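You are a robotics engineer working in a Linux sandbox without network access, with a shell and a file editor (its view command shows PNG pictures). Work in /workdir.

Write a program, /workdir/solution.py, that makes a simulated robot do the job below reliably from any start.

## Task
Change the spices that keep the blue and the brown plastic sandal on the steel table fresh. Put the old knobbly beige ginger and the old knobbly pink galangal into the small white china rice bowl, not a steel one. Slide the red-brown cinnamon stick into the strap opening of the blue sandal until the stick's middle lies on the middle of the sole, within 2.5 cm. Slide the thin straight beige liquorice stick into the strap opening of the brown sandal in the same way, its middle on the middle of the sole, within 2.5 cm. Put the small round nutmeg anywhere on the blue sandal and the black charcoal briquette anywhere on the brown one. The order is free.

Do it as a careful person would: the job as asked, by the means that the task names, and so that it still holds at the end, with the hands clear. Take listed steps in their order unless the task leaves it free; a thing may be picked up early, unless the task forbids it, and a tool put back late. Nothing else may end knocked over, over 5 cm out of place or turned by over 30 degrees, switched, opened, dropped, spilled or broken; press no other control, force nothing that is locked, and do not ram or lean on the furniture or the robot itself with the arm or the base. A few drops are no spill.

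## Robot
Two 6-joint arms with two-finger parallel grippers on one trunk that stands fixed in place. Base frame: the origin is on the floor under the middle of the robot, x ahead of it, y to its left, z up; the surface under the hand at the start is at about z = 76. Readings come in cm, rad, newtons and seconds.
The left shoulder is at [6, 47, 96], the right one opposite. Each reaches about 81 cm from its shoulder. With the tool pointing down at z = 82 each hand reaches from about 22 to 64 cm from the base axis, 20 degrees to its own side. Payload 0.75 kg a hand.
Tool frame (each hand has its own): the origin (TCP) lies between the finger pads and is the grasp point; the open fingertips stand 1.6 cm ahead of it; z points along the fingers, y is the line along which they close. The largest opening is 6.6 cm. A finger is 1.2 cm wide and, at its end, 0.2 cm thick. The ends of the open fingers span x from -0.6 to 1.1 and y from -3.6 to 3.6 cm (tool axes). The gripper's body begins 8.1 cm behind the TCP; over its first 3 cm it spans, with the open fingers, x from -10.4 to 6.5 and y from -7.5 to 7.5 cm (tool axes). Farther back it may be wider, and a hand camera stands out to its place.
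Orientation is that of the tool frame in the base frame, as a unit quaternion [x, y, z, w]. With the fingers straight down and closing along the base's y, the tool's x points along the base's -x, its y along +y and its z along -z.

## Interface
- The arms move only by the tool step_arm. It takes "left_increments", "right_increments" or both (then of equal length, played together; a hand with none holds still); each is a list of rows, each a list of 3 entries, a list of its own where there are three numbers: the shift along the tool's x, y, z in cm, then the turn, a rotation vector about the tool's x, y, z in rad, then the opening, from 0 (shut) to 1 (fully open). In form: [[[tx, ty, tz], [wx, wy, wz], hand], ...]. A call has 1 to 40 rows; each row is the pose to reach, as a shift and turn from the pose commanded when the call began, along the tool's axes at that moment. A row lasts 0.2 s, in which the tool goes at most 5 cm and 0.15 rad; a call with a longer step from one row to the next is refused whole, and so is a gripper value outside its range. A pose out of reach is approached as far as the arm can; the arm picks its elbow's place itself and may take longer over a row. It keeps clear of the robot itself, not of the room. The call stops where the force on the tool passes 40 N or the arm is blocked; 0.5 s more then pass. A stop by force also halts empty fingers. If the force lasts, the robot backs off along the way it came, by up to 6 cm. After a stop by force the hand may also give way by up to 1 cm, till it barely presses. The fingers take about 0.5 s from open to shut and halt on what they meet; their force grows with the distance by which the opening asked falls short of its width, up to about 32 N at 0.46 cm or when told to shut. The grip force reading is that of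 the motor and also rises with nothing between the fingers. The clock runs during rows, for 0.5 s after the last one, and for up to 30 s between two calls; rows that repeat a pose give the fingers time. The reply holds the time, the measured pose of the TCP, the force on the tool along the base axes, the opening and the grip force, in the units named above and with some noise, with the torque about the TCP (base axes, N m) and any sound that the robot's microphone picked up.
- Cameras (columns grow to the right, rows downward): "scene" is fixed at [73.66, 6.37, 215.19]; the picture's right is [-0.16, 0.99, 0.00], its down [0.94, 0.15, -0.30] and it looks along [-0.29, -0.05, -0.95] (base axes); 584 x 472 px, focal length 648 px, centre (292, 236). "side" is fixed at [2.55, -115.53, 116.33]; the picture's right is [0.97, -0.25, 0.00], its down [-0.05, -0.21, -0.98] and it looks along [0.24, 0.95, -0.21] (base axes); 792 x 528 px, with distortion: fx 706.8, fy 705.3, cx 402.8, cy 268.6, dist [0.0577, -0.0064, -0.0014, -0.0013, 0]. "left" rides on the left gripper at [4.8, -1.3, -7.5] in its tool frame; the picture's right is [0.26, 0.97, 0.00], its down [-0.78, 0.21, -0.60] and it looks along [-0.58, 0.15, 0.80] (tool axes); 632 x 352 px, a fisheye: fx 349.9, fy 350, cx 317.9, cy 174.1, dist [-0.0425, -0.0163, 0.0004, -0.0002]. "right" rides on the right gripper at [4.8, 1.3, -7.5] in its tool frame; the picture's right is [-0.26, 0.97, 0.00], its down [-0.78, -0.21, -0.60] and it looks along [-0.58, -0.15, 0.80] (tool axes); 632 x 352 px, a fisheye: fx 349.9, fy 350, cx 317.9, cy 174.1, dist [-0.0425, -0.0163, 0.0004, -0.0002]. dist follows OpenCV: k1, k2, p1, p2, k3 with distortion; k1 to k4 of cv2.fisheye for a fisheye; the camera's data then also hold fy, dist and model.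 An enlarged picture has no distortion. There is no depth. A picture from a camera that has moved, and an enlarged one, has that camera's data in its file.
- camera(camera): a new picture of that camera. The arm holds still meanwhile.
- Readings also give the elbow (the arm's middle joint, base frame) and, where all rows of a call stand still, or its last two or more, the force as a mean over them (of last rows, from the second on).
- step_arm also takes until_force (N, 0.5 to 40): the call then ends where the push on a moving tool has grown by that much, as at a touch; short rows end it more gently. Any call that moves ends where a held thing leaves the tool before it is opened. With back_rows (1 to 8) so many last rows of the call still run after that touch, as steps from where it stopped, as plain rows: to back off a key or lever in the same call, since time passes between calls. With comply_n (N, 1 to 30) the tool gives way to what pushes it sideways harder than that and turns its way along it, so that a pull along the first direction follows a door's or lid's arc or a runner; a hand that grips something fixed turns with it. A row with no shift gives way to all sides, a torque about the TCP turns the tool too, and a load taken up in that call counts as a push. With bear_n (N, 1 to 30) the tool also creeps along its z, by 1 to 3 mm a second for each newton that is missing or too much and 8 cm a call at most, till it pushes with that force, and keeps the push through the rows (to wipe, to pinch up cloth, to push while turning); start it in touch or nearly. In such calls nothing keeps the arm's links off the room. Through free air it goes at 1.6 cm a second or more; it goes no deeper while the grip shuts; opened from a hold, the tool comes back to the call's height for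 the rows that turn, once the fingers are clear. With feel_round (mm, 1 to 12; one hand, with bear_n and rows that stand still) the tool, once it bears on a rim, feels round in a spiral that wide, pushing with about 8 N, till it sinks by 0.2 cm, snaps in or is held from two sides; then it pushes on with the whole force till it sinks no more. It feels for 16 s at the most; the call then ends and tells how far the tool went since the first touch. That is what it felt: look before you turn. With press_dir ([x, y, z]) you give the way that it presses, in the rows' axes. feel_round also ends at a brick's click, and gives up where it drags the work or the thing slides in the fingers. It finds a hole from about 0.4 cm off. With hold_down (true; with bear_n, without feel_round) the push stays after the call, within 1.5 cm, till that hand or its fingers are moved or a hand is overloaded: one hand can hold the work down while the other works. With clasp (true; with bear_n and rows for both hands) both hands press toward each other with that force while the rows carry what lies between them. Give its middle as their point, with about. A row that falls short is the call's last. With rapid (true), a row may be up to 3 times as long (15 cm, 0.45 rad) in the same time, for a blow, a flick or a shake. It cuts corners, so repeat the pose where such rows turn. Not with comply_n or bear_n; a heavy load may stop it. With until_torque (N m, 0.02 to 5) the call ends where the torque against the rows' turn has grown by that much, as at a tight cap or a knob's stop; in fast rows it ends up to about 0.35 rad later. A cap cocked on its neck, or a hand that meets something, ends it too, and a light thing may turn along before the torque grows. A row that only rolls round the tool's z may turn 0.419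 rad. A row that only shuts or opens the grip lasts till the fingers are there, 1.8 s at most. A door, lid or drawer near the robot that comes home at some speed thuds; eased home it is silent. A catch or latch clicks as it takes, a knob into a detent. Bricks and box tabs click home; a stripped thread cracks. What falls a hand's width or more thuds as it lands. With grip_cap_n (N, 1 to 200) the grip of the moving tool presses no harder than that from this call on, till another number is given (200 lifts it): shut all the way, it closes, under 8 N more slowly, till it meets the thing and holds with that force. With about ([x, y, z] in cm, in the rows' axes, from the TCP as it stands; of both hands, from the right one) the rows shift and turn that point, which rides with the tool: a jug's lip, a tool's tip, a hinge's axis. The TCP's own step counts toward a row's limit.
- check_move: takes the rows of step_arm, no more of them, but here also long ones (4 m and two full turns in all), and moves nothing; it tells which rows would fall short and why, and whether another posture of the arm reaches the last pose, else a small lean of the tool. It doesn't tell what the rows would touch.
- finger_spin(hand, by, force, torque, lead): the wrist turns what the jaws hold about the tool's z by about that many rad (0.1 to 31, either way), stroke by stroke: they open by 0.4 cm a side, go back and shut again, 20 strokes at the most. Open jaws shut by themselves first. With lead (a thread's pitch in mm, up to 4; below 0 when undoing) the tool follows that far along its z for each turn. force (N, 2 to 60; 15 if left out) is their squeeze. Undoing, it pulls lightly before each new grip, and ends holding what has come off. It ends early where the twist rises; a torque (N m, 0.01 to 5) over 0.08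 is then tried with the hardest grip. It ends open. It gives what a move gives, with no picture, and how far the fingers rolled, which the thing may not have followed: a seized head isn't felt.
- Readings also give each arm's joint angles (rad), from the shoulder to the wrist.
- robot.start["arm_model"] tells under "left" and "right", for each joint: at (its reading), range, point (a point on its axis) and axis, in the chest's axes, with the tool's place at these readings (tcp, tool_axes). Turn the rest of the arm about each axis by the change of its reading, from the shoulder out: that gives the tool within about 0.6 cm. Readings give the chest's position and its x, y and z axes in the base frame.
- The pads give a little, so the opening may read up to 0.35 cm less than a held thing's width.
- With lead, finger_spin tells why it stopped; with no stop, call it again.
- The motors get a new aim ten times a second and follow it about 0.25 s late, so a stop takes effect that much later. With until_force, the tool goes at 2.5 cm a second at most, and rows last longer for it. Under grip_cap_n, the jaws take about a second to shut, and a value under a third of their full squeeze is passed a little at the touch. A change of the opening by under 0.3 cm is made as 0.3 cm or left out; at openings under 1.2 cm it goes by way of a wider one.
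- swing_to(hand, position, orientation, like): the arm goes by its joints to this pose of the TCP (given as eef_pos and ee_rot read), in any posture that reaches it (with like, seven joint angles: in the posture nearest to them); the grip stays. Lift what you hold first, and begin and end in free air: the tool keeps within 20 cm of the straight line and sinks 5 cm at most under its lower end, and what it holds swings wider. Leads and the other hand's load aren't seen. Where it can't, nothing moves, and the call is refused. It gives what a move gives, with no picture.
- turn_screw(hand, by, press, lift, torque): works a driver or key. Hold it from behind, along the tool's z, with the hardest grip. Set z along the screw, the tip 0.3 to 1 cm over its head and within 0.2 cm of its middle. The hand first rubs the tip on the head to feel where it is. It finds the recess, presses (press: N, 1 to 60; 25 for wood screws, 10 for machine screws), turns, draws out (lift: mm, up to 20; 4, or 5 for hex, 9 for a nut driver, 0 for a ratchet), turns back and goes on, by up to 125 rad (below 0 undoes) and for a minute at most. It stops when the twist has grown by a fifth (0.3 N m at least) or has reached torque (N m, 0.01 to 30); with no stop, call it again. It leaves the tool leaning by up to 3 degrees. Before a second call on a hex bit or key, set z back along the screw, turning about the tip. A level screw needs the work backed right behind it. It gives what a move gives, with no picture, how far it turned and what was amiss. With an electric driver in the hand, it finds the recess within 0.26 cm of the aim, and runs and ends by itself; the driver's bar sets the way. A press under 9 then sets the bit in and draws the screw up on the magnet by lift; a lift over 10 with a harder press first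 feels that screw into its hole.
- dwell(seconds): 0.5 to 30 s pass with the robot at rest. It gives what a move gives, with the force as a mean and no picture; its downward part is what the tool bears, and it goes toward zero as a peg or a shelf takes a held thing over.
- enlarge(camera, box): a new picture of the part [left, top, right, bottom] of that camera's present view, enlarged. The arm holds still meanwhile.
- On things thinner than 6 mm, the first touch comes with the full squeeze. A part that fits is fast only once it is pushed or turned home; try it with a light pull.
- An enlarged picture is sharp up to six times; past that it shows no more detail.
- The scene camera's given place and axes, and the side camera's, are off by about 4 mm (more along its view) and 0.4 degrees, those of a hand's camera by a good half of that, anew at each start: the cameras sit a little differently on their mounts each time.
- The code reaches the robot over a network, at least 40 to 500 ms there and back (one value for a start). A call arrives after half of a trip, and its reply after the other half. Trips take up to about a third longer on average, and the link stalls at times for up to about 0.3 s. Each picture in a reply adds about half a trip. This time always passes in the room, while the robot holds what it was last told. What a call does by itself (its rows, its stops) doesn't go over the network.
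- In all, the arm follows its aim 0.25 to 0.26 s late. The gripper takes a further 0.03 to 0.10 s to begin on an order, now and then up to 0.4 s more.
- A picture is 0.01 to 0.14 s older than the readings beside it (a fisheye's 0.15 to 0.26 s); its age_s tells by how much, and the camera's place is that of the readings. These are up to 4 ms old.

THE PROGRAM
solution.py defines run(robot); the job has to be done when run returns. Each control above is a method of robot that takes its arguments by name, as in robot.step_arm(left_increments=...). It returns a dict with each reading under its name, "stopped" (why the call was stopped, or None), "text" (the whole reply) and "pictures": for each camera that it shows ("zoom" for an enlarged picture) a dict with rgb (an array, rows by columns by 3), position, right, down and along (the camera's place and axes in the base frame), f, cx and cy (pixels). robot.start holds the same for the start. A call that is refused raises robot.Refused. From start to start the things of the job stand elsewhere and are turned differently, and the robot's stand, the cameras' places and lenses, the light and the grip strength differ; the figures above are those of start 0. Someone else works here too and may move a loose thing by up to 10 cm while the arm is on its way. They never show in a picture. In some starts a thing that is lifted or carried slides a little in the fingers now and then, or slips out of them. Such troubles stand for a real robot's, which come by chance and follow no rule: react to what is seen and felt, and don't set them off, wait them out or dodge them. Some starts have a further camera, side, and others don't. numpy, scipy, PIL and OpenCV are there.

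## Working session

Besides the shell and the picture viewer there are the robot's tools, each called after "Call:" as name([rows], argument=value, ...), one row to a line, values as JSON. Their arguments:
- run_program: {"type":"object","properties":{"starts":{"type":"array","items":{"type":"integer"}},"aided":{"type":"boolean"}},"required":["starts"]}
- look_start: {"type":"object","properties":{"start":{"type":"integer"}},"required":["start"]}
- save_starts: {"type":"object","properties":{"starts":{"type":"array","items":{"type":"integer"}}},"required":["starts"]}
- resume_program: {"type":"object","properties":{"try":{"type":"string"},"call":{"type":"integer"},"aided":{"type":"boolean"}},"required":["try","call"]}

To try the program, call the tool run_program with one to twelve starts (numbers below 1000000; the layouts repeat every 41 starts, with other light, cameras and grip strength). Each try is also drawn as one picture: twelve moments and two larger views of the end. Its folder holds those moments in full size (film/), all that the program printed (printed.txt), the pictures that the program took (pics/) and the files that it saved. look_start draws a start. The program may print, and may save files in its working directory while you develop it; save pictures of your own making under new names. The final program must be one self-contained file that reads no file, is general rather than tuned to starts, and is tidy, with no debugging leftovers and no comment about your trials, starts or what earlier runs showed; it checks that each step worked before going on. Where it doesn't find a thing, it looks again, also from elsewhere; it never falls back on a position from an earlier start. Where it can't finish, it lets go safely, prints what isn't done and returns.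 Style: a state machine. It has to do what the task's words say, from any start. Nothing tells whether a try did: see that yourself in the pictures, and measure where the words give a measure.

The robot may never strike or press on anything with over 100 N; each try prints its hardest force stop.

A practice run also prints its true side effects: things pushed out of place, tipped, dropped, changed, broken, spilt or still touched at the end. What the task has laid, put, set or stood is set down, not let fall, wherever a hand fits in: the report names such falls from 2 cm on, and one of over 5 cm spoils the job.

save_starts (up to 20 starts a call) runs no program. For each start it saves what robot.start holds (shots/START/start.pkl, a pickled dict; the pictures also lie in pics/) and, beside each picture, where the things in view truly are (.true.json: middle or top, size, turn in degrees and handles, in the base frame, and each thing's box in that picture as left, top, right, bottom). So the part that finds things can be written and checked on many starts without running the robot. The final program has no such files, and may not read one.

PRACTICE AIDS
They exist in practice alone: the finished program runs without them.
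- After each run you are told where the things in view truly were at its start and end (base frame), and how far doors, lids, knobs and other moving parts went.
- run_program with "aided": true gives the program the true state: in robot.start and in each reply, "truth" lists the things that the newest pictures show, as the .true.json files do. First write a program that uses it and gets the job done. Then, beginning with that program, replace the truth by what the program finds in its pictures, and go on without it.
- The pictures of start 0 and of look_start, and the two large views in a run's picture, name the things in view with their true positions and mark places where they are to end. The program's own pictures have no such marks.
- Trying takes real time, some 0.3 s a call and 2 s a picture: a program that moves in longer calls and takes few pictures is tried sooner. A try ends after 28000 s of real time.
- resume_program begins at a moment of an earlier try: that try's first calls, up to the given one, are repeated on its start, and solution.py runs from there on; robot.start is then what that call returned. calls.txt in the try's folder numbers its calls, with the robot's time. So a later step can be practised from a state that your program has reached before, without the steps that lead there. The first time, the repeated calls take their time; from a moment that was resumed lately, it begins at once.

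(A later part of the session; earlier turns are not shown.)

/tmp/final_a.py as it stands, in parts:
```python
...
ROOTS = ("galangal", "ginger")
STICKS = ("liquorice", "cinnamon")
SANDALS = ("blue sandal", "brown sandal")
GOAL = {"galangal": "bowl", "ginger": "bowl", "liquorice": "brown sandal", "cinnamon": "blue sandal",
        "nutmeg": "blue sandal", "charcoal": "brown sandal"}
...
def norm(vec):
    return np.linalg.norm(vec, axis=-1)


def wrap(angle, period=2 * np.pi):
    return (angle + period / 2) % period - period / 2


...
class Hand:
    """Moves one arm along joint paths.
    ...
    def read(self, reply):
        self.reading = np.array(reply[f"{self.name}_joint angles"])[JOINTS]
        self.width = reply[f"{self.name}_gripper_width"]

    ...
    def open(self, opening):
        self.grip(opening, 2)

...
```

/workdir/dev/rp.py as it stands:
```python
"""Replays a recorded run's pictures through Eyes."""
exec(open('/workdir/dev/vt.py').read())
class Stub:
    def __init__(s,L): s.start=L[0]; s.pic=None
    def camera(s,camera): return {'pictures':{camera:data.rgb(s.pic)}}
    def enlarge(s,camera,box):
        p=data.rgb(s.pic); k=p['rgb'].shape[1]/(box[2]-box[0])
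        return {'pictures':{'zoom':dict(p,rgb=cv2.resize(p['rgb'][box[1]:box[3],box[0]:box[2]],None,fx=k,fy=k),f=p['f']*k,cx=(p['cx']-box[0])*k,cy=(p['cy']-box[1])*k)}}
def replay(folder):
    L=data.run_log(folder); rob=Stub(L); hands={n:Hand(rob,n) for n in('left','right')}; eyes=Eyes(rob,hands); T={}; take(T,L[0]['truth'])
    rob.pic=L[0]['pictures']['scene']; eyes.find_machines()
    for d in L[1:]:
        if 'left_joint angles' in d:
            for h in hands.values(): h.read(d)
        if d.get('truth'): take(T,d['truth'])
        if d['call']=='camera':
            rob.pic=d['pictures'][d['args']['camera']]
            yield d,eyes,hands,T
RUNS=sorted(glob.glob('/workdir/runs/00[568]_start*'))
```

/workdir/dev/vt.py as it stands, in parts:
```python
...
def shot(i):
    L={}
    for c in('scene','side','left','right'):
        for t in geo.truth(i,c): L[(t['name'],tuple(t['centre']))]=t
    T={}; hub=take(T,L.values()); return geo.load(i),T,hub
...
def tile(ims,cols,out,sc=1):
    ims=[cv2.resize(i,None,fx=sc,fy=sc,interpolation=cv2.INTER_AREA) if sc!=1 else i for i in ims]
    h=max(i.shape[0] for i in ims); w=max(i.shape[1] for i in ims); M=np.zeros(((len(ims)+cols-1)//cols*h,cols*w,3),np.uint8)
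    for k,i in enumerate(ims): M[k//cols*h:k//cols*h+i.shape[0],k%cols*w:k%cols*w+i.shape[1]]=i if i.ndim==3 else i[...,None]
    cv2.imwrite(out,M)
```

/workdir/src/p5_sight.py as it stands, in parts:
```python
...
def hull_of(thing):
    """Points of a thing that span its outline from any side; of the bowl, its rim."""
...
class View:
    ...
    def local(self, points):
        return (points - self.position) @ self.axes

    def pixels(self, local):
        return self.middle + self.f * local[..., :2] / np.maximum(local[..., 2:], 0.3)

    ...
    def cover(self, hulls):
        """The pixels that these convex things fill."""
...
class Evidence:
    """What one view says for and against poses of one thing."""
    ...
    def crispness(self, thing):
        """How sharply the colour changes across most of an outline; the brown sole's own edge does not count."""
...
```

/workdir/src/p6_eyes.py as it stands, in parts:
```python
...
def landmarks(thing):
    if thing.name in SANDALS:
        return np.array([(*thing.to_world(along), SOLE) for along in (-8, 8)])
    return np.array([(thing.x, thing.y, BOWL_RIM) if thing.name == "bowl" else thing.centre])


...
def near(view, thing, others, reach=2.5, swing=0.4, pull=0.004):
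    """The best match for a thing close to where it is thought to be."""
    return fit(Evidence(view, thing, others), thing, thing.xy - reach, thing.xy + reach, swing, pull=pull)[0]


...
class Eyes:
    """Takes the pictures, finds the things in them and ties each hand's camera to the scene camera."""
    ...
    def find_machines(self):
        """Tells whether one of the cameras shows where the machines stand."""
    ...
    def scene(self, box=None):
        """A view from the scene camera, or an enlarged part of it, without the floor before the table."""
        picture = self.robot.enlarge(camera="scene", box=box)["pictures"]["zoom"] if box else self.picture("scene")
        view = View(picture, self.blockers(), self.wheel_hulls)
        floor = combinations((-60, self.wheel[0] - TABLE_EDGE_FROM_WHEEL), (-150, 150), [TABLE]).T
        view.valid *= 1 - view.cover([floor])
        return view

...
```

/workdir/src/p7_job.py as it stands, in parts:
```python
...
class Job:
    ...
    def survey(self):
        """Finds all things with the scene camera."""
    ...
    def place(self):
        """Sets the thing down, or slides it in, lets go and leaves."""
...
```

View /workdir/view/a.png

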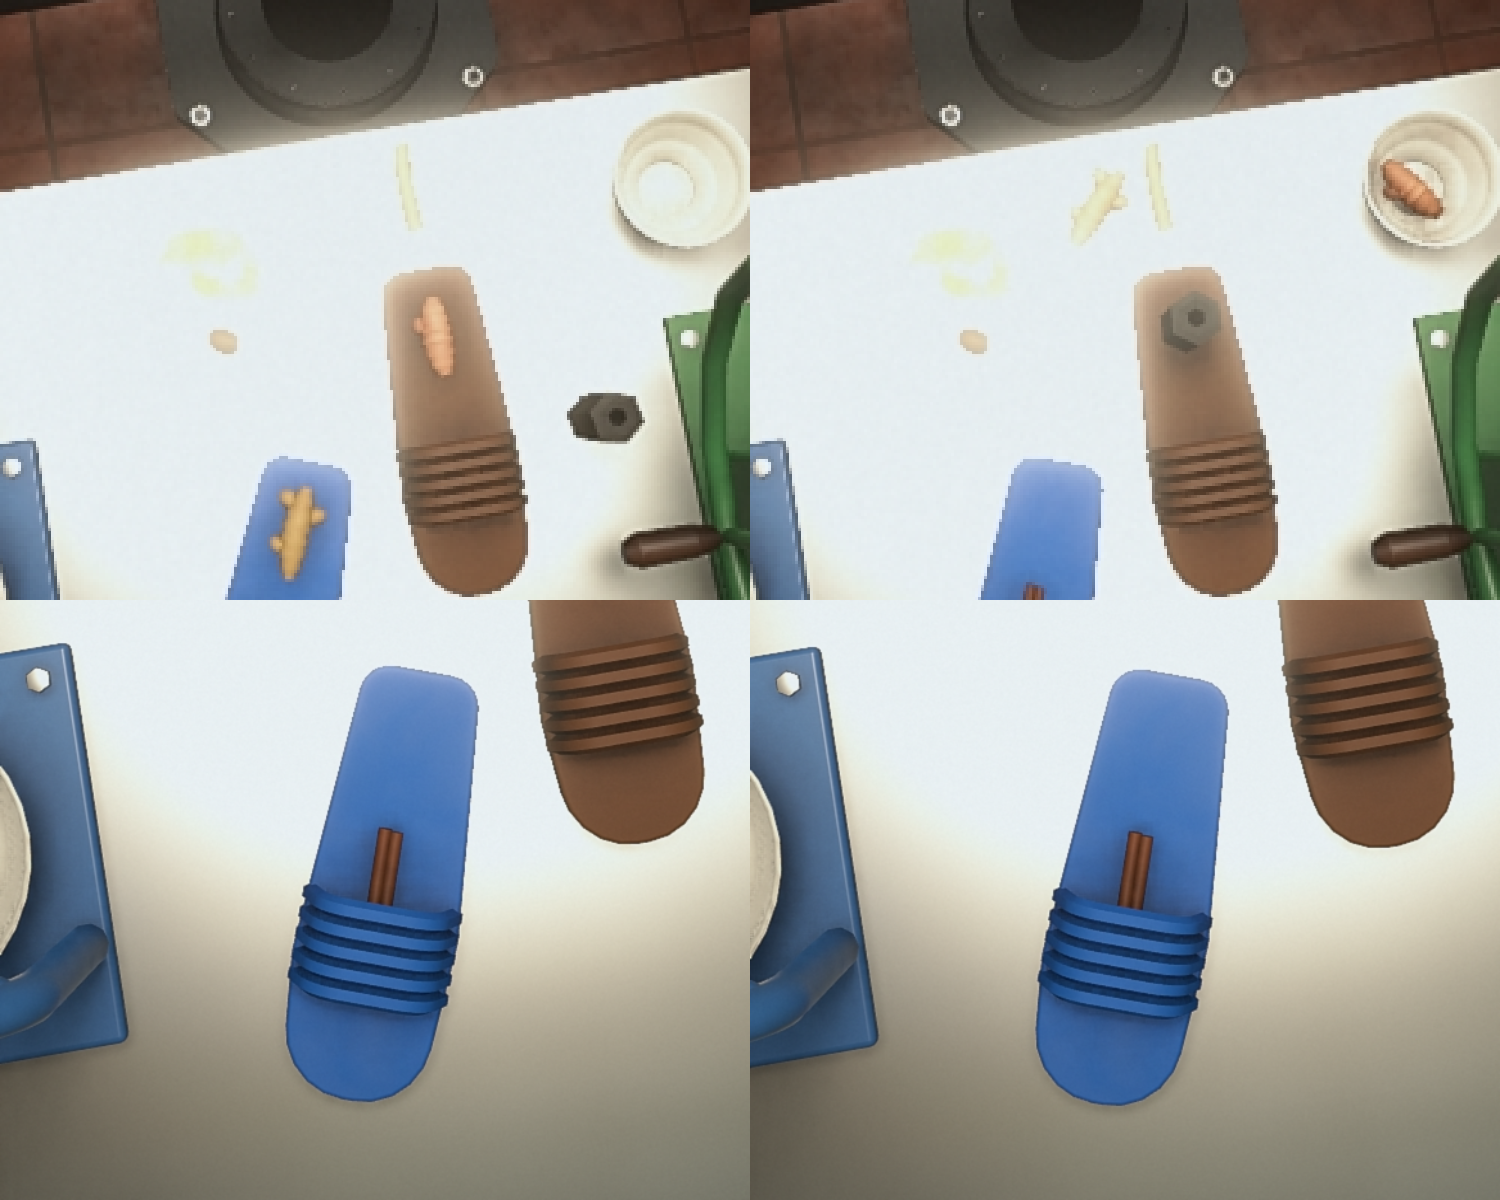

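Call:
save_starts(starts=[31,32,33,34,35,82,83,84,85,86,87,88,89,90,91,92,93,94,95,96])

```text
shots/31: start.pkl, pics/000_scene.true.json, pics/000_right.true.json, pics/000_left.true.json, pics/000_side.true.json
shots/32: start.pkl, pics/000_scene.true.json, pics/000_right.true.json, pics/000_left.true.json, pics/000_side.true.json
shots/33: start.pkl, pics/000_scene.true.json, pics/000_right.true.json, pics/000_left.true.json, pics/000_side.true.json
shots/34: start.pkl, pics/000_scene.true.json, pics/000_right.true.json, pics/000_left.true.json, pics/000_side.true.json
shots/35: start.pkl, pics/000_scene.true.json, pics/000_right.true.json, pics/000_left.true.json, pics/000_side.true.json
start 82: the simulator could not run this start; take another
shots/83: start.pkl, pics/000_scene.true.json, pics/000_right.true.json, pics/000_left.true.json, pics/000_side.true.json
shots/84: start.pkl, pics/000_scene.true.json, pics/000_right.true.json, pics/000_left.true.json, pics/000_side.true.json
shots/85: start.pkl, pics/000_scene.true.json, pics/000_right.true.json, pics/000_left.true.json, pics/000_side.true.json
shots/86: start.pkl, pics/000_scene.true.json, pics/000_right.true.json, pics/000_left.true.json, pics/000_side.true.json
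shots/87: start.pkl, pics/000_scene.true.json, pics/000_right.true.json, pics/000_left.true.json, pics/000_side.true.json
shots/88: start.pkl, pics/000_scene.true.json, pics/000_right.true.json, pics/000_left.true.json, pics/000_side.true.json
shots/89: start.pkl, pics/000_scene.true.json, pics/000_right.true.json, pics/000_left.true.json, pics/000_side.true.json
shots/90: start.pkl, pics/000_scene.true.json, pics/000_right.true.json, pics/000_left.true.json, pics/000_side.true.json
shots/91: start.pkl, pics/000_scene.true.json, pics/000_right.true.json, pics/000_left.true.json, pics/000_side.true.json
shots/92: start.pkl, pics/000_scene.true.json, pics/000_right.true.json, pics/000_left.true.json, pics/000_side.true.json
shots/93: start.pkl, pics/000_scene.true.json, pics/000_right.true.json, pics/000_left.true.json, pics/000_side.true.json
shots/94: start.pkl, pics/000_scene.true.json, pics/000_right.true.json, pics/000_left.true.json, pics/000_side.true.json
shots/95: start.pkl, pics/000_scene.true.json, pics/000_right.true.json, pics/000_left.true.json, pics/000_side.true.json
start 96: the simulator could not run this start; take another
```

```bash
cd /workdir; cat dev/vt.py; echo ----; cat dev/st.py; echo ----; cat dev/cmp.sh; nproc
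```

```text
"""Vision test helpers."""
import sys,time,pickle,glob,os
sys.path.insert(0,'/workdir/dev')
exec(''.join(open(f).read() for f in sorted(glob.glob(os.environ.get('SRC','/workdir/src')+'/p[1-6]*.py'))))
import geo, data
np.set_printoptions(precision=2,suppress=True,linewidth=200)
NAMES={'ginger piece':'ginger','galangal piece':'galangal','cinnamon piece':'cinnamon','liquorice piece':'liquorice','nutmeg':'nutmeg','charcoal briquette':'charcoal','green-flowered rice bowl':'bowl'}
def take(T,lst):
    sand=[];hub=None
    for t in lst:
        x,y,_=t['centre']
        if t['name'] in NAMES: n=NAMES[t['name']]; T[n]=Thing(n,x,y,np.radians(t['yaw']),t['foot_top_z'][0],n=='charcoal' and t['tilt']>45)
        if t['name']=='plastic sandal': sand.append(t)
        if t['name']=='sugar cane press wheel': hub=np.array([t['pivot'][0],t['pivot'][1]-1.2])
    first=not all(s in T for s in SANDALS)
    key=[(n,T[r if first else n].xy) for n,r in zip(SANDALS,('ginger','galangal'))]
    for t in sand:
        n=min(key,key=lambda k:norm(k[1]-t['centre'][:2]))[0]; T[n]=Thing(n,*t['centre'][:2],np.radians(t['yaw']))
    return hub
def shot(i):
    L={}
    for c in('scene','side','left','right'):
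        for t in geo.truth(i,c): L[(t['name'],tuple(t['centre']))]=t
    T={}; hub=take(T,L.values()); return geo.load(i),T,hub
def draw(view,things,img=None,col=(0,255,0),k=1):
    img=cv2.resize(np.uint8(view.rgb[:,:,::-1]*255),None,fx=k,fy=k,interpolation=cv2.INTER_CUBIC) if img is None else img
    for t in things:
        p,_=view.outline(hull_of(t),80); uv=(view.pixels(view.local(p))+.5)*k-.5
        cv2.polylines(img,[np.int32(np.clip(uv,-3e3,3e3)*16)],True,col,1,cv2.LINE_AA,4)
        if t.name in SANDALS:
            cv2.circle(img,tuple(int(v) for v in np.clip(view.pixels(view.local(np.append(t.to_world(11),SOLE)))*k,-3e3,3e3)),3,col,-1)
    return img
def tile(ims,cols,out,sc=1):
    ims=[cv2.resize(i,None,fx=sc,fy=sc,interpolation=cv2.INTER_AREA) if sc!=1 else i for i in ims]
    h=max(i.shape[0] for i in ims); w=max(i.shape[1] for i in ims); M=np.zeros(((len(ims)+cols-1)//cols*h,cols*w,3),np.uint8)
    for k,i in enumerate(ims): M[k//cols*h:k//cols*h+i.shape[0],k%cols*w:k%cols*w+i.shape[1]]=i if i.ndim==3 else i[...,None]
    cv2.imwrite(out,M)
----
import sys,pickle
exec(open('/workdir/src/p1_core.py').read())
np.set_printoptions(precision=2,suppress=True,linewidth=200)
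for f in sys.argv[1:]:
  L=pickle.load(open(f+'/log.pkl','rb'))
  for i,d in enumerate(L):
    if d.get('stopped') and '40 N' in d['stopped']:
        k=[k for k in d['args'] if k.endswith('increments')][0]; h=k.split('_')[0]; a=Arm(h,L[0]); rows=d['args'][k]
        n=int(d['stopped'].split('row ')[1].split()[0]); c0=d['before'][h][0]; p0,R0=a.pose(c0)
        c=np.array([c0]+[a.solve(p0+R0@r[0],R0@Rotation.from_rotvec(r[1]).as_matrix())[0] for r in rows]); q=np.array(d[h+'_joint angles'])[JOINTS]
        prev=[e for e in L[:i] if h+'_joint angles' in e][-1]
        print(i,d['state'],d['name'][:3],'row',n,'/',len(rows),'b %.2f'%(q[2]-.196),'z',d[h+'_eef_pos'][2],'prevstop' if prev.get('stopped') else '','sh',np.degrees(c[max(n-3,0):n+1,1]-q[1]).round(1),'el',np.degrees(c[max(n-3,0):n+1,2]-q[2]).round(1))
----
#!/bin/bash
# cmp.sh oldsrc mode args...
cd /workdir; old=$1; shift
(OMP_NUM_THREADS=1 SRC=$old python dev/vr.py "$@" > /tmp/c_old.txt 2>&1) & OMP_NUM_THREADS=1 python dev/vr.py "$@" > /tmp/c_new.txt 2>&1; wait
echo OLD; grep -v '^[0-9_a-z]* *$' /tmp/c_old.txt; echo NEW; grep -v '^[0-9_a-z]* *$' /tmp/c_new.txt
2
```

Call:
save_starts(starts=[97,98,99,100,101,102,103,104,105,106,107,108,109,110,111,112,113,114,115,116])

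```text
shots/97: start.pkl, pics/000_scene.true.json, pics/000_right.true.json, pics/000_left.true.json, pics/000_side.true.json
shots/98: start.pkl, pics/000_scene.true.json, pics/000_right.true.json, pics/000_left.true.json, pics/000_side.true.json
shots/99: start.pkl, pics/000_scene.true.json, pics/000_right.true.json, pics/000_left.true.json, pics/000_side.true.json
shots/100: start.pkl, pics/000_scene.true.json, pics/000_right.true.json, pics/000_left.true.json, pics/000_side.true.json
shots/101: start.pkl, pics/000_scene.true.json, pics/000_right.true.json, pics/000_left.true.json, pics/000_side.true.json
shots/102: start.pkl, pics/000_scene.true.json, pics/000_right.true.json, pics/000_left.true.json, pics/000_side.true.json
shots/103: start.pkl, pics/000_scene.true.json, pics/000_right.true.json, pics/000_left.true.json, pics/000_side.true.json
shots/104: start.pkl, pics/000_scene.true.json, pics/000_right.true.json, pics/000_left.true.json, pics/000_side.true.json
shots/105: start.pkl, pics/000_scene.true.json, pics/000_right.true.json, pics/000_left.true.json, pics/000_side.true.json
shots/106: start.pkl, pics/000_scene.true.json, pics/000_right.true.json, pics/000_left.true.json, pics/000_side.true.json
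shots/107: start.pkl, pics/000_scene.true.json, pics/000_right.true.json, pics/000_left.true.json, pics/000_side.true.json
shots/108: start.pkl, pics/000_scene.true.json, pics/000_right.true.json, pics/000_left.true.json, pics/000_side.true.json
shots/109: start.pkl, pics/000_scene.true.json, pics/000_right.true.json, pics/000_left.true.json, pics/000_side.true.json
shots/110: start.pkl, pics/000_scene.true.json, pics/000_right.true.json, pics/000_left.true.json, pics/000_side.true.json
shots/111: start.pkl, pics/000_scene.true.json, pics/000_right.true.json, pics/000_left.true.json, pics/000_side.true.json
shots/112: start.pkl, pics/000_scene.true.json, pics/000_right.true.json, pics/000_left.true.json, pics/000_side.true.json
shots/113: start.pkl, pics/000_scene.true.json, pics/000_right.true.json, pics/000_left.true.json, pics/000_side.true.json
shots/114: start.pkl, pics/000_scene.true.json, pics/000_right.true.json, pics/000_left.true.json, pics/000_side.true.json
shots/115: start.pkl, pics/000_scene.true.json, pics/000_right.true.json, pics/000_left.true.json, pics/000_side.true.json
shots/116: start.pkl, pics/000_scene.true.json, pics/000_right.true.json, pics/000_left.true.json, pics/000_side.true.json
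```

Call:
save_starts(starts=[123,124,125,126,127,128,129,130,131,132,133,134,135,136,137,138,139,140,141,142])

```text
shots/123: start.pkl, pics/000_scene.true.json, pics/000_right.true.json, pics/000_left.true.json, pics/000_side.true.json
shots/124: start.pkl, pics/000_scene.true.json, pics/000_right.true.json, pics/000_left.true.json, pics/000_side.true.json
shots/125: start.pkl, pics/000_scene.true.json, pics/000_right.true.json, pics/000_left.true.json, pics/000_side.true.json
shots/126: start.pkl, pics/000_scene.true.json, pics/000_right.true.json, pics/000_left.true.json, pics/000_side.true.json
shots/127: start.pkl, pics/000_scene.true.json, pics/000_right.true.json, pics/000_left.true.json, pics/000_side.true.json
shots/128: start.pkl, pics/000_scene.true.json, pics/000_right.true.json, pics/000_left.true.json, pics/000_side.true.json
shots/129: start.pkl, pics/000_scene.true.json, pics/000_right.true.json, pics/000_left.true.json, pics/000_side.true.json
shots/130: start.pkl, pics/000_scene.true.json, pics/000_right.true.json, pics/000_left.true.json, pics/000_side.true.json
shots/131: start.pkl, pics/000_scene.true.json, pics/000_right.true.json, pics/000_left.true.json, pics/000_side.true.json
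shots/132: start.pkl, pics/000_scene.true.json, pics/000_right.true.json, pics/000_left.true.json, pics/000_side.true.json
shots/133: start.pkl, pics/000_scene.true.json, pics/000_right.true.json, pics/000_left.true.json, pics/000_side.true.json
shots/134: start.pkl, pics/000_scene.true.json, pics/000_right.true.json, pics/000_left.true.json, pics/000_side.true.json
shots/135: start.pkl, pics/000_scene.true.json, pics/000_right.true.json, pics/000_left.true.json, pics/000_side.true.json
shots/136: start.pkl, pics/000_scene.true.json, pics/000_right.true.json, pics/000_left.true.json, pics/000_side.true.json
shots/137: start.pkl, pics/000_scene.true.json, pics/000_right.true.json, pics/000_left.true.json, pics/000_side.true.json
shots/138: start.pkl, pics/000_scene.true.json, pics/000_right.true.json, pics/000_left.true.json, pics/000_side.true.json
shots/139: start.pkl, pics/000_scene.true.json, pics/000_right.true.json, pics/000_left.true.json, pics/000_side.true.json
shots/140: start.pkl, pics/000_scene.true.json, pics/000_right.true.json, pics/000_left.true.json, pics/000_side.true.json
shots/141: start.pkl, pics/000_scene.true.json, pics/000_right.true.json, pics/000_left.true.json, pics/000_side.true.json
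shots/142: start.pkl, pics/000_scene.true.json, pics/000_right.true.json, pics/000_left.true.json, pics/000_side.true.json
```

Call:
save_starts(starts=[143,144,145,146,147,148,149,150,151,152,153,154,155,156,157,158,164,165,166,167])

```text
shots/143: start.pkl, pics/000_scene.true.json, pics/000_right.true.json, pics/000_left.true.json, pics/000_side.true.json
shots/144: start.pkl, pics/000_scene.true.json, pics/000_right.true.json, pics/000_left.true.json, pics/000_side.true.json
shots/145: start.pkl, pics/000_scene.true.json, pics/000_right.true.json, pics/000_left.true.json, pics/000_side.true.json
shots/146: start.pkl, pics/000_scene.true.json, pics/000_right.true.json, pics/000_left.true.json, pics/000_side.true.json
shots/147: start.pkl, pics/000_scene.true.json, pics/000_right.true.json, pics/000_left.true.json, pics/000_side.true.json
shots/148: start.pkl, pics/000_scene.true.json, pics/000_right.true.json, pics/000_left.true.json, pics/000_side.true.json
shots/149: start.pkl, pics/000_scene.true.json, pics/000_right.true.json, pics/000_left.true.json, pics/000_side.true.json
shots/150: start.pkl, pics/000_scene.true.json, pics/000_right.true.json, pics/000_left.true.json, pics/000_side.true.json
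shots/151: start.pkl, pics/000_scene.true.json, pics/000_right.true.json, pics/000_left.true.json, pics/000_side.true.json
shots/152: start.pkl, pics/000_scene.true.json, pics/000_right.true.json, pics/000_left.true.json, pics/000_side.true.json
shots/153: start.pkl, pics/000_scene.true.json, pics/000_right.true.json, pics/000_left.true.json, pics/000_side.true.json
shots/154: start.pkl, pics/000_scene.true.json, pics/000_right.true.json, pics/000_left.true.json, pics/000_side.true.json
start 155: the simulator could not run this start; take another
shots/156: start.pkl, pics/000_scene.true.json, pics/000_right.true.json, pics/000_left.true.json, pics/000_side.true.json
shots/157: start.pkl, pics/000_scene.true.json, pics/000_right.true.json, pics/000_left.true.json, pics/000_side.true.json
shots/158: start.pkl, pics/000_scene.true.json, pics/000_right.true.json, pics/000_left.true.json, pics/000_side.true.json
shots/164: start.pkl, pics/000_scene.true.json, pics/000_right.true.json, pics/000_left.true.json, pics/000_side.true.json
shots/165: start.pkl, pics/000_scene.true.json, pics/000_right.true.json, pics/000_left.true.json, pics/000_side.true.json
shots/166: start.pkl, pics/000_scene.true.json, pics/000_right.true.json, pics/000_left.true.json, pics/000_side.true.json
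shots/167: start.pkl, pics/000_scene.true.json, pics/000_right.true.json, pics/000_left.true.json, pics/000_side.true.json
```

```bash
cd /workdir; cat dev/vr.py
```

```text
"""Vision regression: vr.py starts | surveys folders... | goals folders..."""
exec(open('/workdir/dev/rp.py').read())
def diff(F,T,held=None):
    o=''
    for n,t in T.items():
        if n==held or t.floor<70: continue
        if n not in F: o+=' %s:none'%n[:3]; continue
        e=norm(F[n].xy-t.xy); a=abs(wrap(F[n].yaw-t.yaw,2*np.pi if n in SANDALS else np.pi)) if n in SANDALS+STICKS+ROOTS else 0
        if in_bowl(t,T['bowl']):
            if not in_bowl(F[n],F.get('bowl')): o+=' %s:notinbowl'%n[:3]
        elif e>1.5 or a>.25: o+=' %s:%.1f/%d'%(n[:3],e,np.degrees(a))
    return o
def setup(f):
    L=data.run_log(f); rob=Stub(L); hands={n:Hand(rob,n) for n in('left','right')}
    rob.start=dict(L[0],pictures={c:data.rgb(p) for c,p in L[0]['pictures'].items()}); eyes=Eyes(rob,hands)
    rob.pic=L[0]['pictures']['scene']; eyes.find_machines(); T={}; take(T,L[0]['truth'])
    for d,nx in zip(L[1:],L[2:]+[L[-1]]):
        if 'left_joint angles' in d:
            for h in hands.values(): h.read(d)
        if d.get('truth'): take(T,d['truth'])
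        if d['call']=='camera':
            rob.pic=d['pictures'][d['args']['camera']]
            if 'offsets' in d:
                for n,h in hands.items(): h.correct(nx['offsets'][n][:6],nx['offsets'][n][6:]); h.load=d.get('loads',{}).get(n)
            yield d,eyes,hands,T,{n:Thing(**t) for n,t in d.get('things',{}).items()}
mode=sys.argv[1]
if mode=='starts':
  for i in range(int(sys.argv[2]),int(sys.argv[3])):
    s,T,hub=shot(i); rob=Stub([s]); hands={n:Hand(rob,n) for n in('left','right')}; eyes=Eyes(rob,hands)
    rob.pic=dict(s['pictures']['scene'],file='/workdir/shots/%d/pics/000_scene.png'%i); eyes.find_machines()
    o=diff(eyes.survey({}),T)
    if o: print(i,o,flush=True)
if mode=='surveys':
  for f in sys.argv[2:]:
    o=''
    for d,eyes,hands,T,K in setup(f):
        if d['state']=='SURVEY' and d['args']['camera']=='scene':
            e=diff(eyes.survey(K),T)
            if e: o+=' [%d%s]'%(d['index'],e)
    print(f[5:],o,flush=True)
if mode=='goals':
  for f in sys.argv[2:]:
    o=''
    for d,eyes,hands,T,K in setup(f):
        c=d['args']['camera']
        if d['state']=='CHECK_GOAL' and c!='scene':
            v=eyes.from_hand(hands[c]); g=K[GOAL[d['name']]]; K.pop(d['name']); m=near(v,g,K.values(),1.5,.15,pull=.06)
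            o+=' | %d %s q%.1f s%.1f %.1f/%d'%(d['index'],d['name'][:3],m.quality,m.seen,norm(m.thing.xy-g.xy),np.degrees(wrap(m.thing.yaw-g.yaw)))
    print(f[5:],o,flush=True)
if mode=='aims':
  for f in sys.argv[2:]:
    o=''
    for d,eyes,hands,T,K in setup(f):
        c=d['args']['camera']
        if d['state']=='AIM' and c!='scene':
            v=eyes.from_hand(hands[c]); g=K[d['name']]; m=near(v,g,K.values(),2.0,pull=.025)
            if not m.is_clear or norm(m.thing.xy-g.xy)>.9: o+=' | %d %s q%.1f s%.1f %.1f'%(d['index'],d['name'][:3],m.quality,m.seen,norm(m.thing.xy-g.xy))
    print(f[5:],o,flush=True)
```

```bash
cd /workdir; cp -r src /tmp/src_020; cat > dev/gl.py <<'E'
import cv2,numpy as np,os,sys
ids=sorted(int(i) for i in os.listdir('/workdir/shots'))
ims=[]
rows=[]
for i in ids:
    im=cv2.imread('/workdir/shots/%d/pics/000_scene.png'%i); f=cv2.blur(im.astype(np.float32),(5,5))
    w=np.percentile(f.reshape(-1,3),99.7,axis=0); burnt=(f>0.96*w).all(2)
    rows.append((burnt.mean(),i,w[::-1],np.median(im)))
rows.sort(key=lambda r:-r[0])
print(len(rows)); print(' '.join('%d:%.3f(%d,%d,%d)'%(i,b,*w) for b,i,w,m in rows[:40]))
for b,i,w,m in rows[:24]:
    im=cv2.imread('/workdir/shots/%d/pics/000_scene.png'%i)[100:440,60:540]; cv2.putText(im,str(i),(5,30),0,1,(0,0,255),2); ims.append(cv2.resize(im,None,fx=.55,fy=.55,interpolation=cv2.INTER_AREA))
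cv2.imwrite('/workdir/view/a.png',np.vstack([np.hstack(ims[k:k+6]) for k in range(0,24,6)]))
E
python dev/gl.py
```

```text
108
167:0.138(254,254,254) 4:0.136(254,254,254) 125:0.133(254,254,254) 108:0.130(252,254,254) 95:0.126(254,254,254) 9:0.123(241,246,247) 93:0.120(254,254,254) 2:0.113(254,254,254) 94:0.109(254,254,254) 152:0.109(254,254,254) 153:0.108(242,246,248) 26:0.106(254,251,250) 34:0.106(254,254,254) 24:0.105(254,254,254) 126:0.104(254,254,254) 164:0.102(254,254,254) 98:0.100(239,250,254) 133:0.098(254,254,254) 88:0.094(255,254,254) 17:0.092(250,250,254) 130:0.092(254,253,250) 145:0.091(254,254,254) 144:0.090(254,255,255) 3:0.090(252,254,254) 86:0.089(254,254,254) 165:0.086(239,242,242) 105:0.084(251,246,244) 136:0.084(254,245,237) 33:0.083(231,238,241) 87:0.082(254,254,254) 22:0.081(254,254,254) 6:0.081(254,254,254) 18:0.080(254,254,254) 150:0.080(254,254,254) 137:0.080(254,254,254) 135:0.080(238,244,253) 100:0.079(254,254,254) 32:0.079(254,254,254) 1:0.079(246,246,241) 128:0.078(253,248,249)
```

View /workdir/view/a.png

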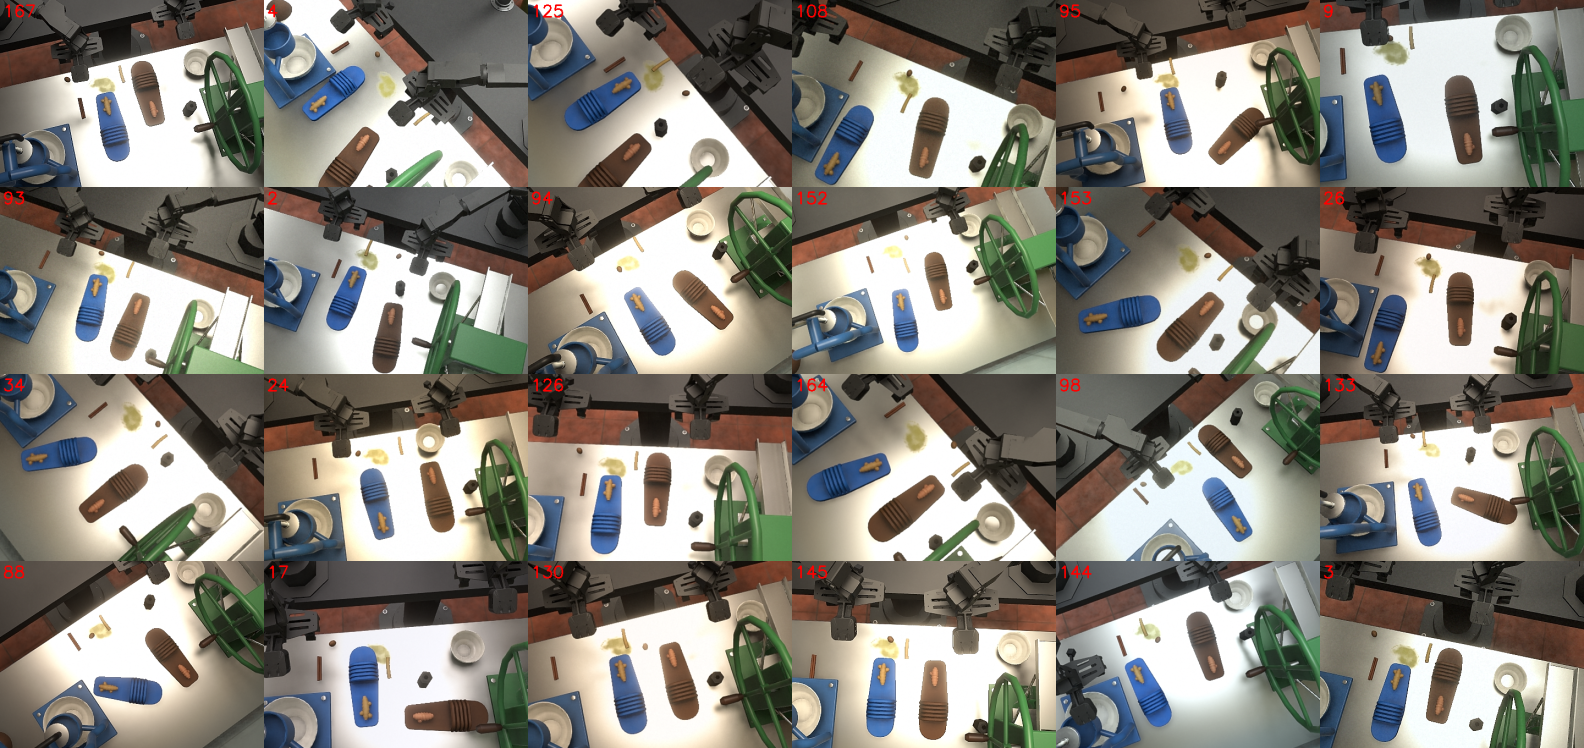

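```bash
cd /workdir; cat > dev/sa.py <<'E'
"""Survey of saved starts: sa.py [ids...]; things hidden from the scene camera are left out."""
exec(open('/workdir/dev/rp.py').read())
from multiprocessing import Pool
cv2.setNumThreads(1)
def setup(i):
    s,T,hub=shot(i); rob=Stub([s]); hands={n:Hand(rob,n) for n in('left','right')}; eyes=Eyes(rob,hands)
    rob.pic=dict(s['pictures']['scene'],file='/workdir/shots/%d/pics/000_scene.png'%i); ok=eyes.find_machines()
    return eyes,T,hub
def one(i):
    eyes,T,hub=setup(i); F=eyes.survey({}); v=eyes.scene(); o=''
    if hub is not None and norm(hub-eyes.wheel)>1.6: o+=' wheel:%.1f'%norm(hub-eyes.wheel)
    for n,t in T.items():
        m=near(v,t,T.values(),1.5,.2)
        if n not in F:
            if m.seen>.4: o+=' %s:none(q%.2f s%.2f)'%(n[:3],m.quality,m.seen)
            continue
        e=norm(F[n].xy-t.xy); a=abs(wrap(F[n].yaw-t.yaw,2*np.pi if n in SANDALS else np.pi)) if n in SANDALS+STICKS+ROOTS else 0
        if e>1.7 or a>.25: o+=' %s:WRONG %.1f/%d(q%.2f s%.2f)'%(n[:3],e,np.degrees(a),m.quality,m.seen)
        elif m.seen>.6 and m.quality<.62: o+=' %s:weak%.2f'%(n[:3],m.quality)
    return i,o
if __name__=='__main__':
    ids=[int(a) for a in sys.argv[1:]] or sorted(int(i) for i in os.listdir('/workdir/shots'))
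    with Pool(2) as p:
        for i,o in p.imap(one,ids):
            if o: print(i,o,flush=True)
E
time OMP_NUM_THREADS=1 python dev/sa.py > /tmp/sa_old.txt 2>&1; cat /tmp/sa_old.txt
```

```text
0  wheel:1.9 cin:WRONG 1.7/1(q0.96 s0.39) nut:WRONG 1.8/0(q0.92 s0.74) cha:none(q0.51 s0.93)
5  gin:weak0.56
9  bro:weak0.60
24  blu:weak0.54
26  cha:none(q0.42 s1.00)
33  liq:weak0.52
35  cin:WRONG 67.2/89(q0.32 s0.10)
87  cha:WRONG 29.1/0(q0.00 s0.00)
92  cha:none(q0.00 s1.00)
94  blu:weak0.58
95  blu:none(q0.47 s0.99)
98  wheel:1.9 bow:WRONG 2.2/0(q0.92 s0.60) gal:WRONG 1.9/2(q0.96 s1.00) cin:none(q-0.11 s1.00) liq:WRONG 1.8/0(q0.86 s1.00) nut:none(q0.18 s0.42) cha:WRONG 1.9/0(q0.98 s1.00) bro:WRONG 1.7/0(q0.82 s0.86)
100  nut:weak0.60
101  gin:weak0.60
107  wheel:1.7 blu:WRONG 1.7/0(q0.96 s1.00)
108  bro:weak0.44
109  gin:weak0.54
111  gin:weak0.60
112  bro:none(q0.37 s1.00)
128  gin:weak0.57
131  bow:none(q0.45 s0.44)
136  blu:none(q0.23 s1.00)
139  cha:WRONG 12.6/0(q0.50 s0.14)
144  gin:weak0.46 nut:weak0.56 bro:none(q0.16 s1.00)
148  cha:weak0.58
156  nut:none(q0.46 s1.00) blu:weak0.54
166  bow:weak0.62
real	8m45.533s
user	16m19.542s
sys	0m49.483s
```

```bash
cd /workdir; cat > dev/sb.py <<'E'
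"""sb.py start:name ... : crop of the scene picture and the evidence round the true place."""
exec(open('/workdir/dev/sa.py').read().split("if __name__")[0])
ims=[]
for a in sys.argv[1:]:
    i,n=a.split(':'); eyes,T,hub=setup(int(i)); n=[m for m in Eyes.ORDER if m.startswith(n)][0]; v=eyes.scene(); t=T[n]
    m=near(v,t,T.values(),2.2,.2); e=Evidence(v,t,T.values()); E=e.image
    c=v.pixels(v.local(landmarks(t).mean(0))); r=75 if n in SANDALS else 38
    crop=lambda im:cv2.resize(cv2.getRectSubPix(im,(2*r,2*r),tuple(map(float,c))),(190,190),interpolation=cv2.INTER_NEAREST)
    ch=np.hypot(E[...,1],E[...,2]) if n=='bowl' else E[...,1]
    A=crop(np.uint8(v.rgb[:,:,::-1]*255)); B=crop(np.uint8(np.clip(np.dstack([E[...,0]*100,ch*255,ch*255]),0,255)))
    cv2.putText(B,a,(2,14),0,.5,(0,0,255),1); cv2.putText(B,'q%.2f s%.2f'%(m.quality,m.seen),(2,185),0,.5,(0,0,255),1); ims.append(np.hstack([A,B]))
    M=v.cover([hull_of(m.thing)])>0; M=cv2.erode(np.uint8(M),np.ones((2,2)))>0
    pc=lambda x:np.percentile(x[M],[10,50,90])
    print(a,'h',pc(v.hue).round(),'s',pc(v.saturation),'v',pc(v.value),'crisp %.2f'%e.crispness(m.thing) if n in GOAL else '')
tile(ims,4,'/workdir/view/a.png')
E
python dev/sb.py 0:cha 26:cha 92:cha 148:cha 95:blu 136:blu 24:blu 156:blu 112:bro 144:bro 108:bro 9:bro 98:cin 98:nut 156:nut 144:nut 33:liq 33:nut 144:gin 109:gin 131:bow 166:bow 5:gin 128:gin
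```

```text
0:cha h [35. 39. 45.] s [0.24 0.33 0.45] v [0.15 0.21 0.26] crisp 1.84
26:cha h [28. 32. 36.] s [0.22 0.39 0.54] v [0.11 0.19 0.37] crisp 1.75
92:cha h [42. 45. 48.] s [0.04 0.09 0.1 ] v [0.58 0.65 0.78] crisp 0.48
148:cha h [27. 31. 34.] s [0.22 0.39 0.55] v [0.09 0.14 0.35] crisp 1.80
95:blu h [ 35. 221. 235.] s [0.09 0.36 0.47] v [0.34 0.54 0.62] 
136:blu h [ 32. 222. 251.] s [0.09 0.32 0.42] v [0.31 0.49 0.56] 
24:blu h [ 35. 218. 227.] s [0.11 0.38 0.47] v [0.37 0.56 0.65] 
156:blu h [216. 220. 232.] s [0.14 0.43 0.54] v [0.45 0.73 0.88] 
112:bro h [21. 25. 33.] s [0.11 0.25 0.31] v [0.22 0.33 0.41] 
144:bro h [20. 21. 98.] s [0.   0.19 0.29] v [0.32 0.4  0.95] 
108:bro h [27. 30. 38.] s [0.29 0.39 0.46] v [0.28 0.4  0.54] 
9:bro h [21. 24. 29.] s [0.14 0.3  0.4 ] v [0.23 0.31 0.44] 
98:cin h [28. 30. 38.] s [0.07 0.23 0.28] v [0.5  0.54 0.65] crisp 0.84
98:nut h [ 37.  50. 198.] s [0.02 0.06 0.23] v [0.61 0.71 1.  ] crisp 0.15
156:nut h [29. 31. 33.] s [0.12 0.22 0.26] v [0.92 0.97 0.99] crisp 0.21
144:nut h [29. 31. 46.] s [0.02 0.2  0.29] v [0.49 0.57 0.83] crisp 0.80
33:liq h [49. 51. 57.] s [0.08 0.21 0.23] v [0.85 0.89 0.92] crisp 0.27
33:nut h [33. 35. 46.] s [0.05 0.18 0.26] v [0.76 0.8  0.9 ] crisp 0.38
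144:gin h [ 35.  39. 222.] s [0.17 0.4  0.44] v [0.49 0.65 0.73] crisp 0.87
109:gin h [26. 31. 32.] s [0.29 0.59 0.61] v [0.43 0.67 0.76] crisp 0.76
131:bow h [37. 43. 52.] s [0.14 0.17 0.21] v [0.18 0.45 0.66] 
166:bow h [43. 47. 52.] s [0.1  0.13 0.16] v [0.62 0.75 0.82] 
5:gin h [ 28.  33. 233.] s [0.21 0.5  0.54] v [0.25 0.44 0.54] crisp 0.95
128:gin h [ 26.  31. 227.] s [0.2  0.52 0.56] v [0.33 0.55 0.63] crisp 0.71
```

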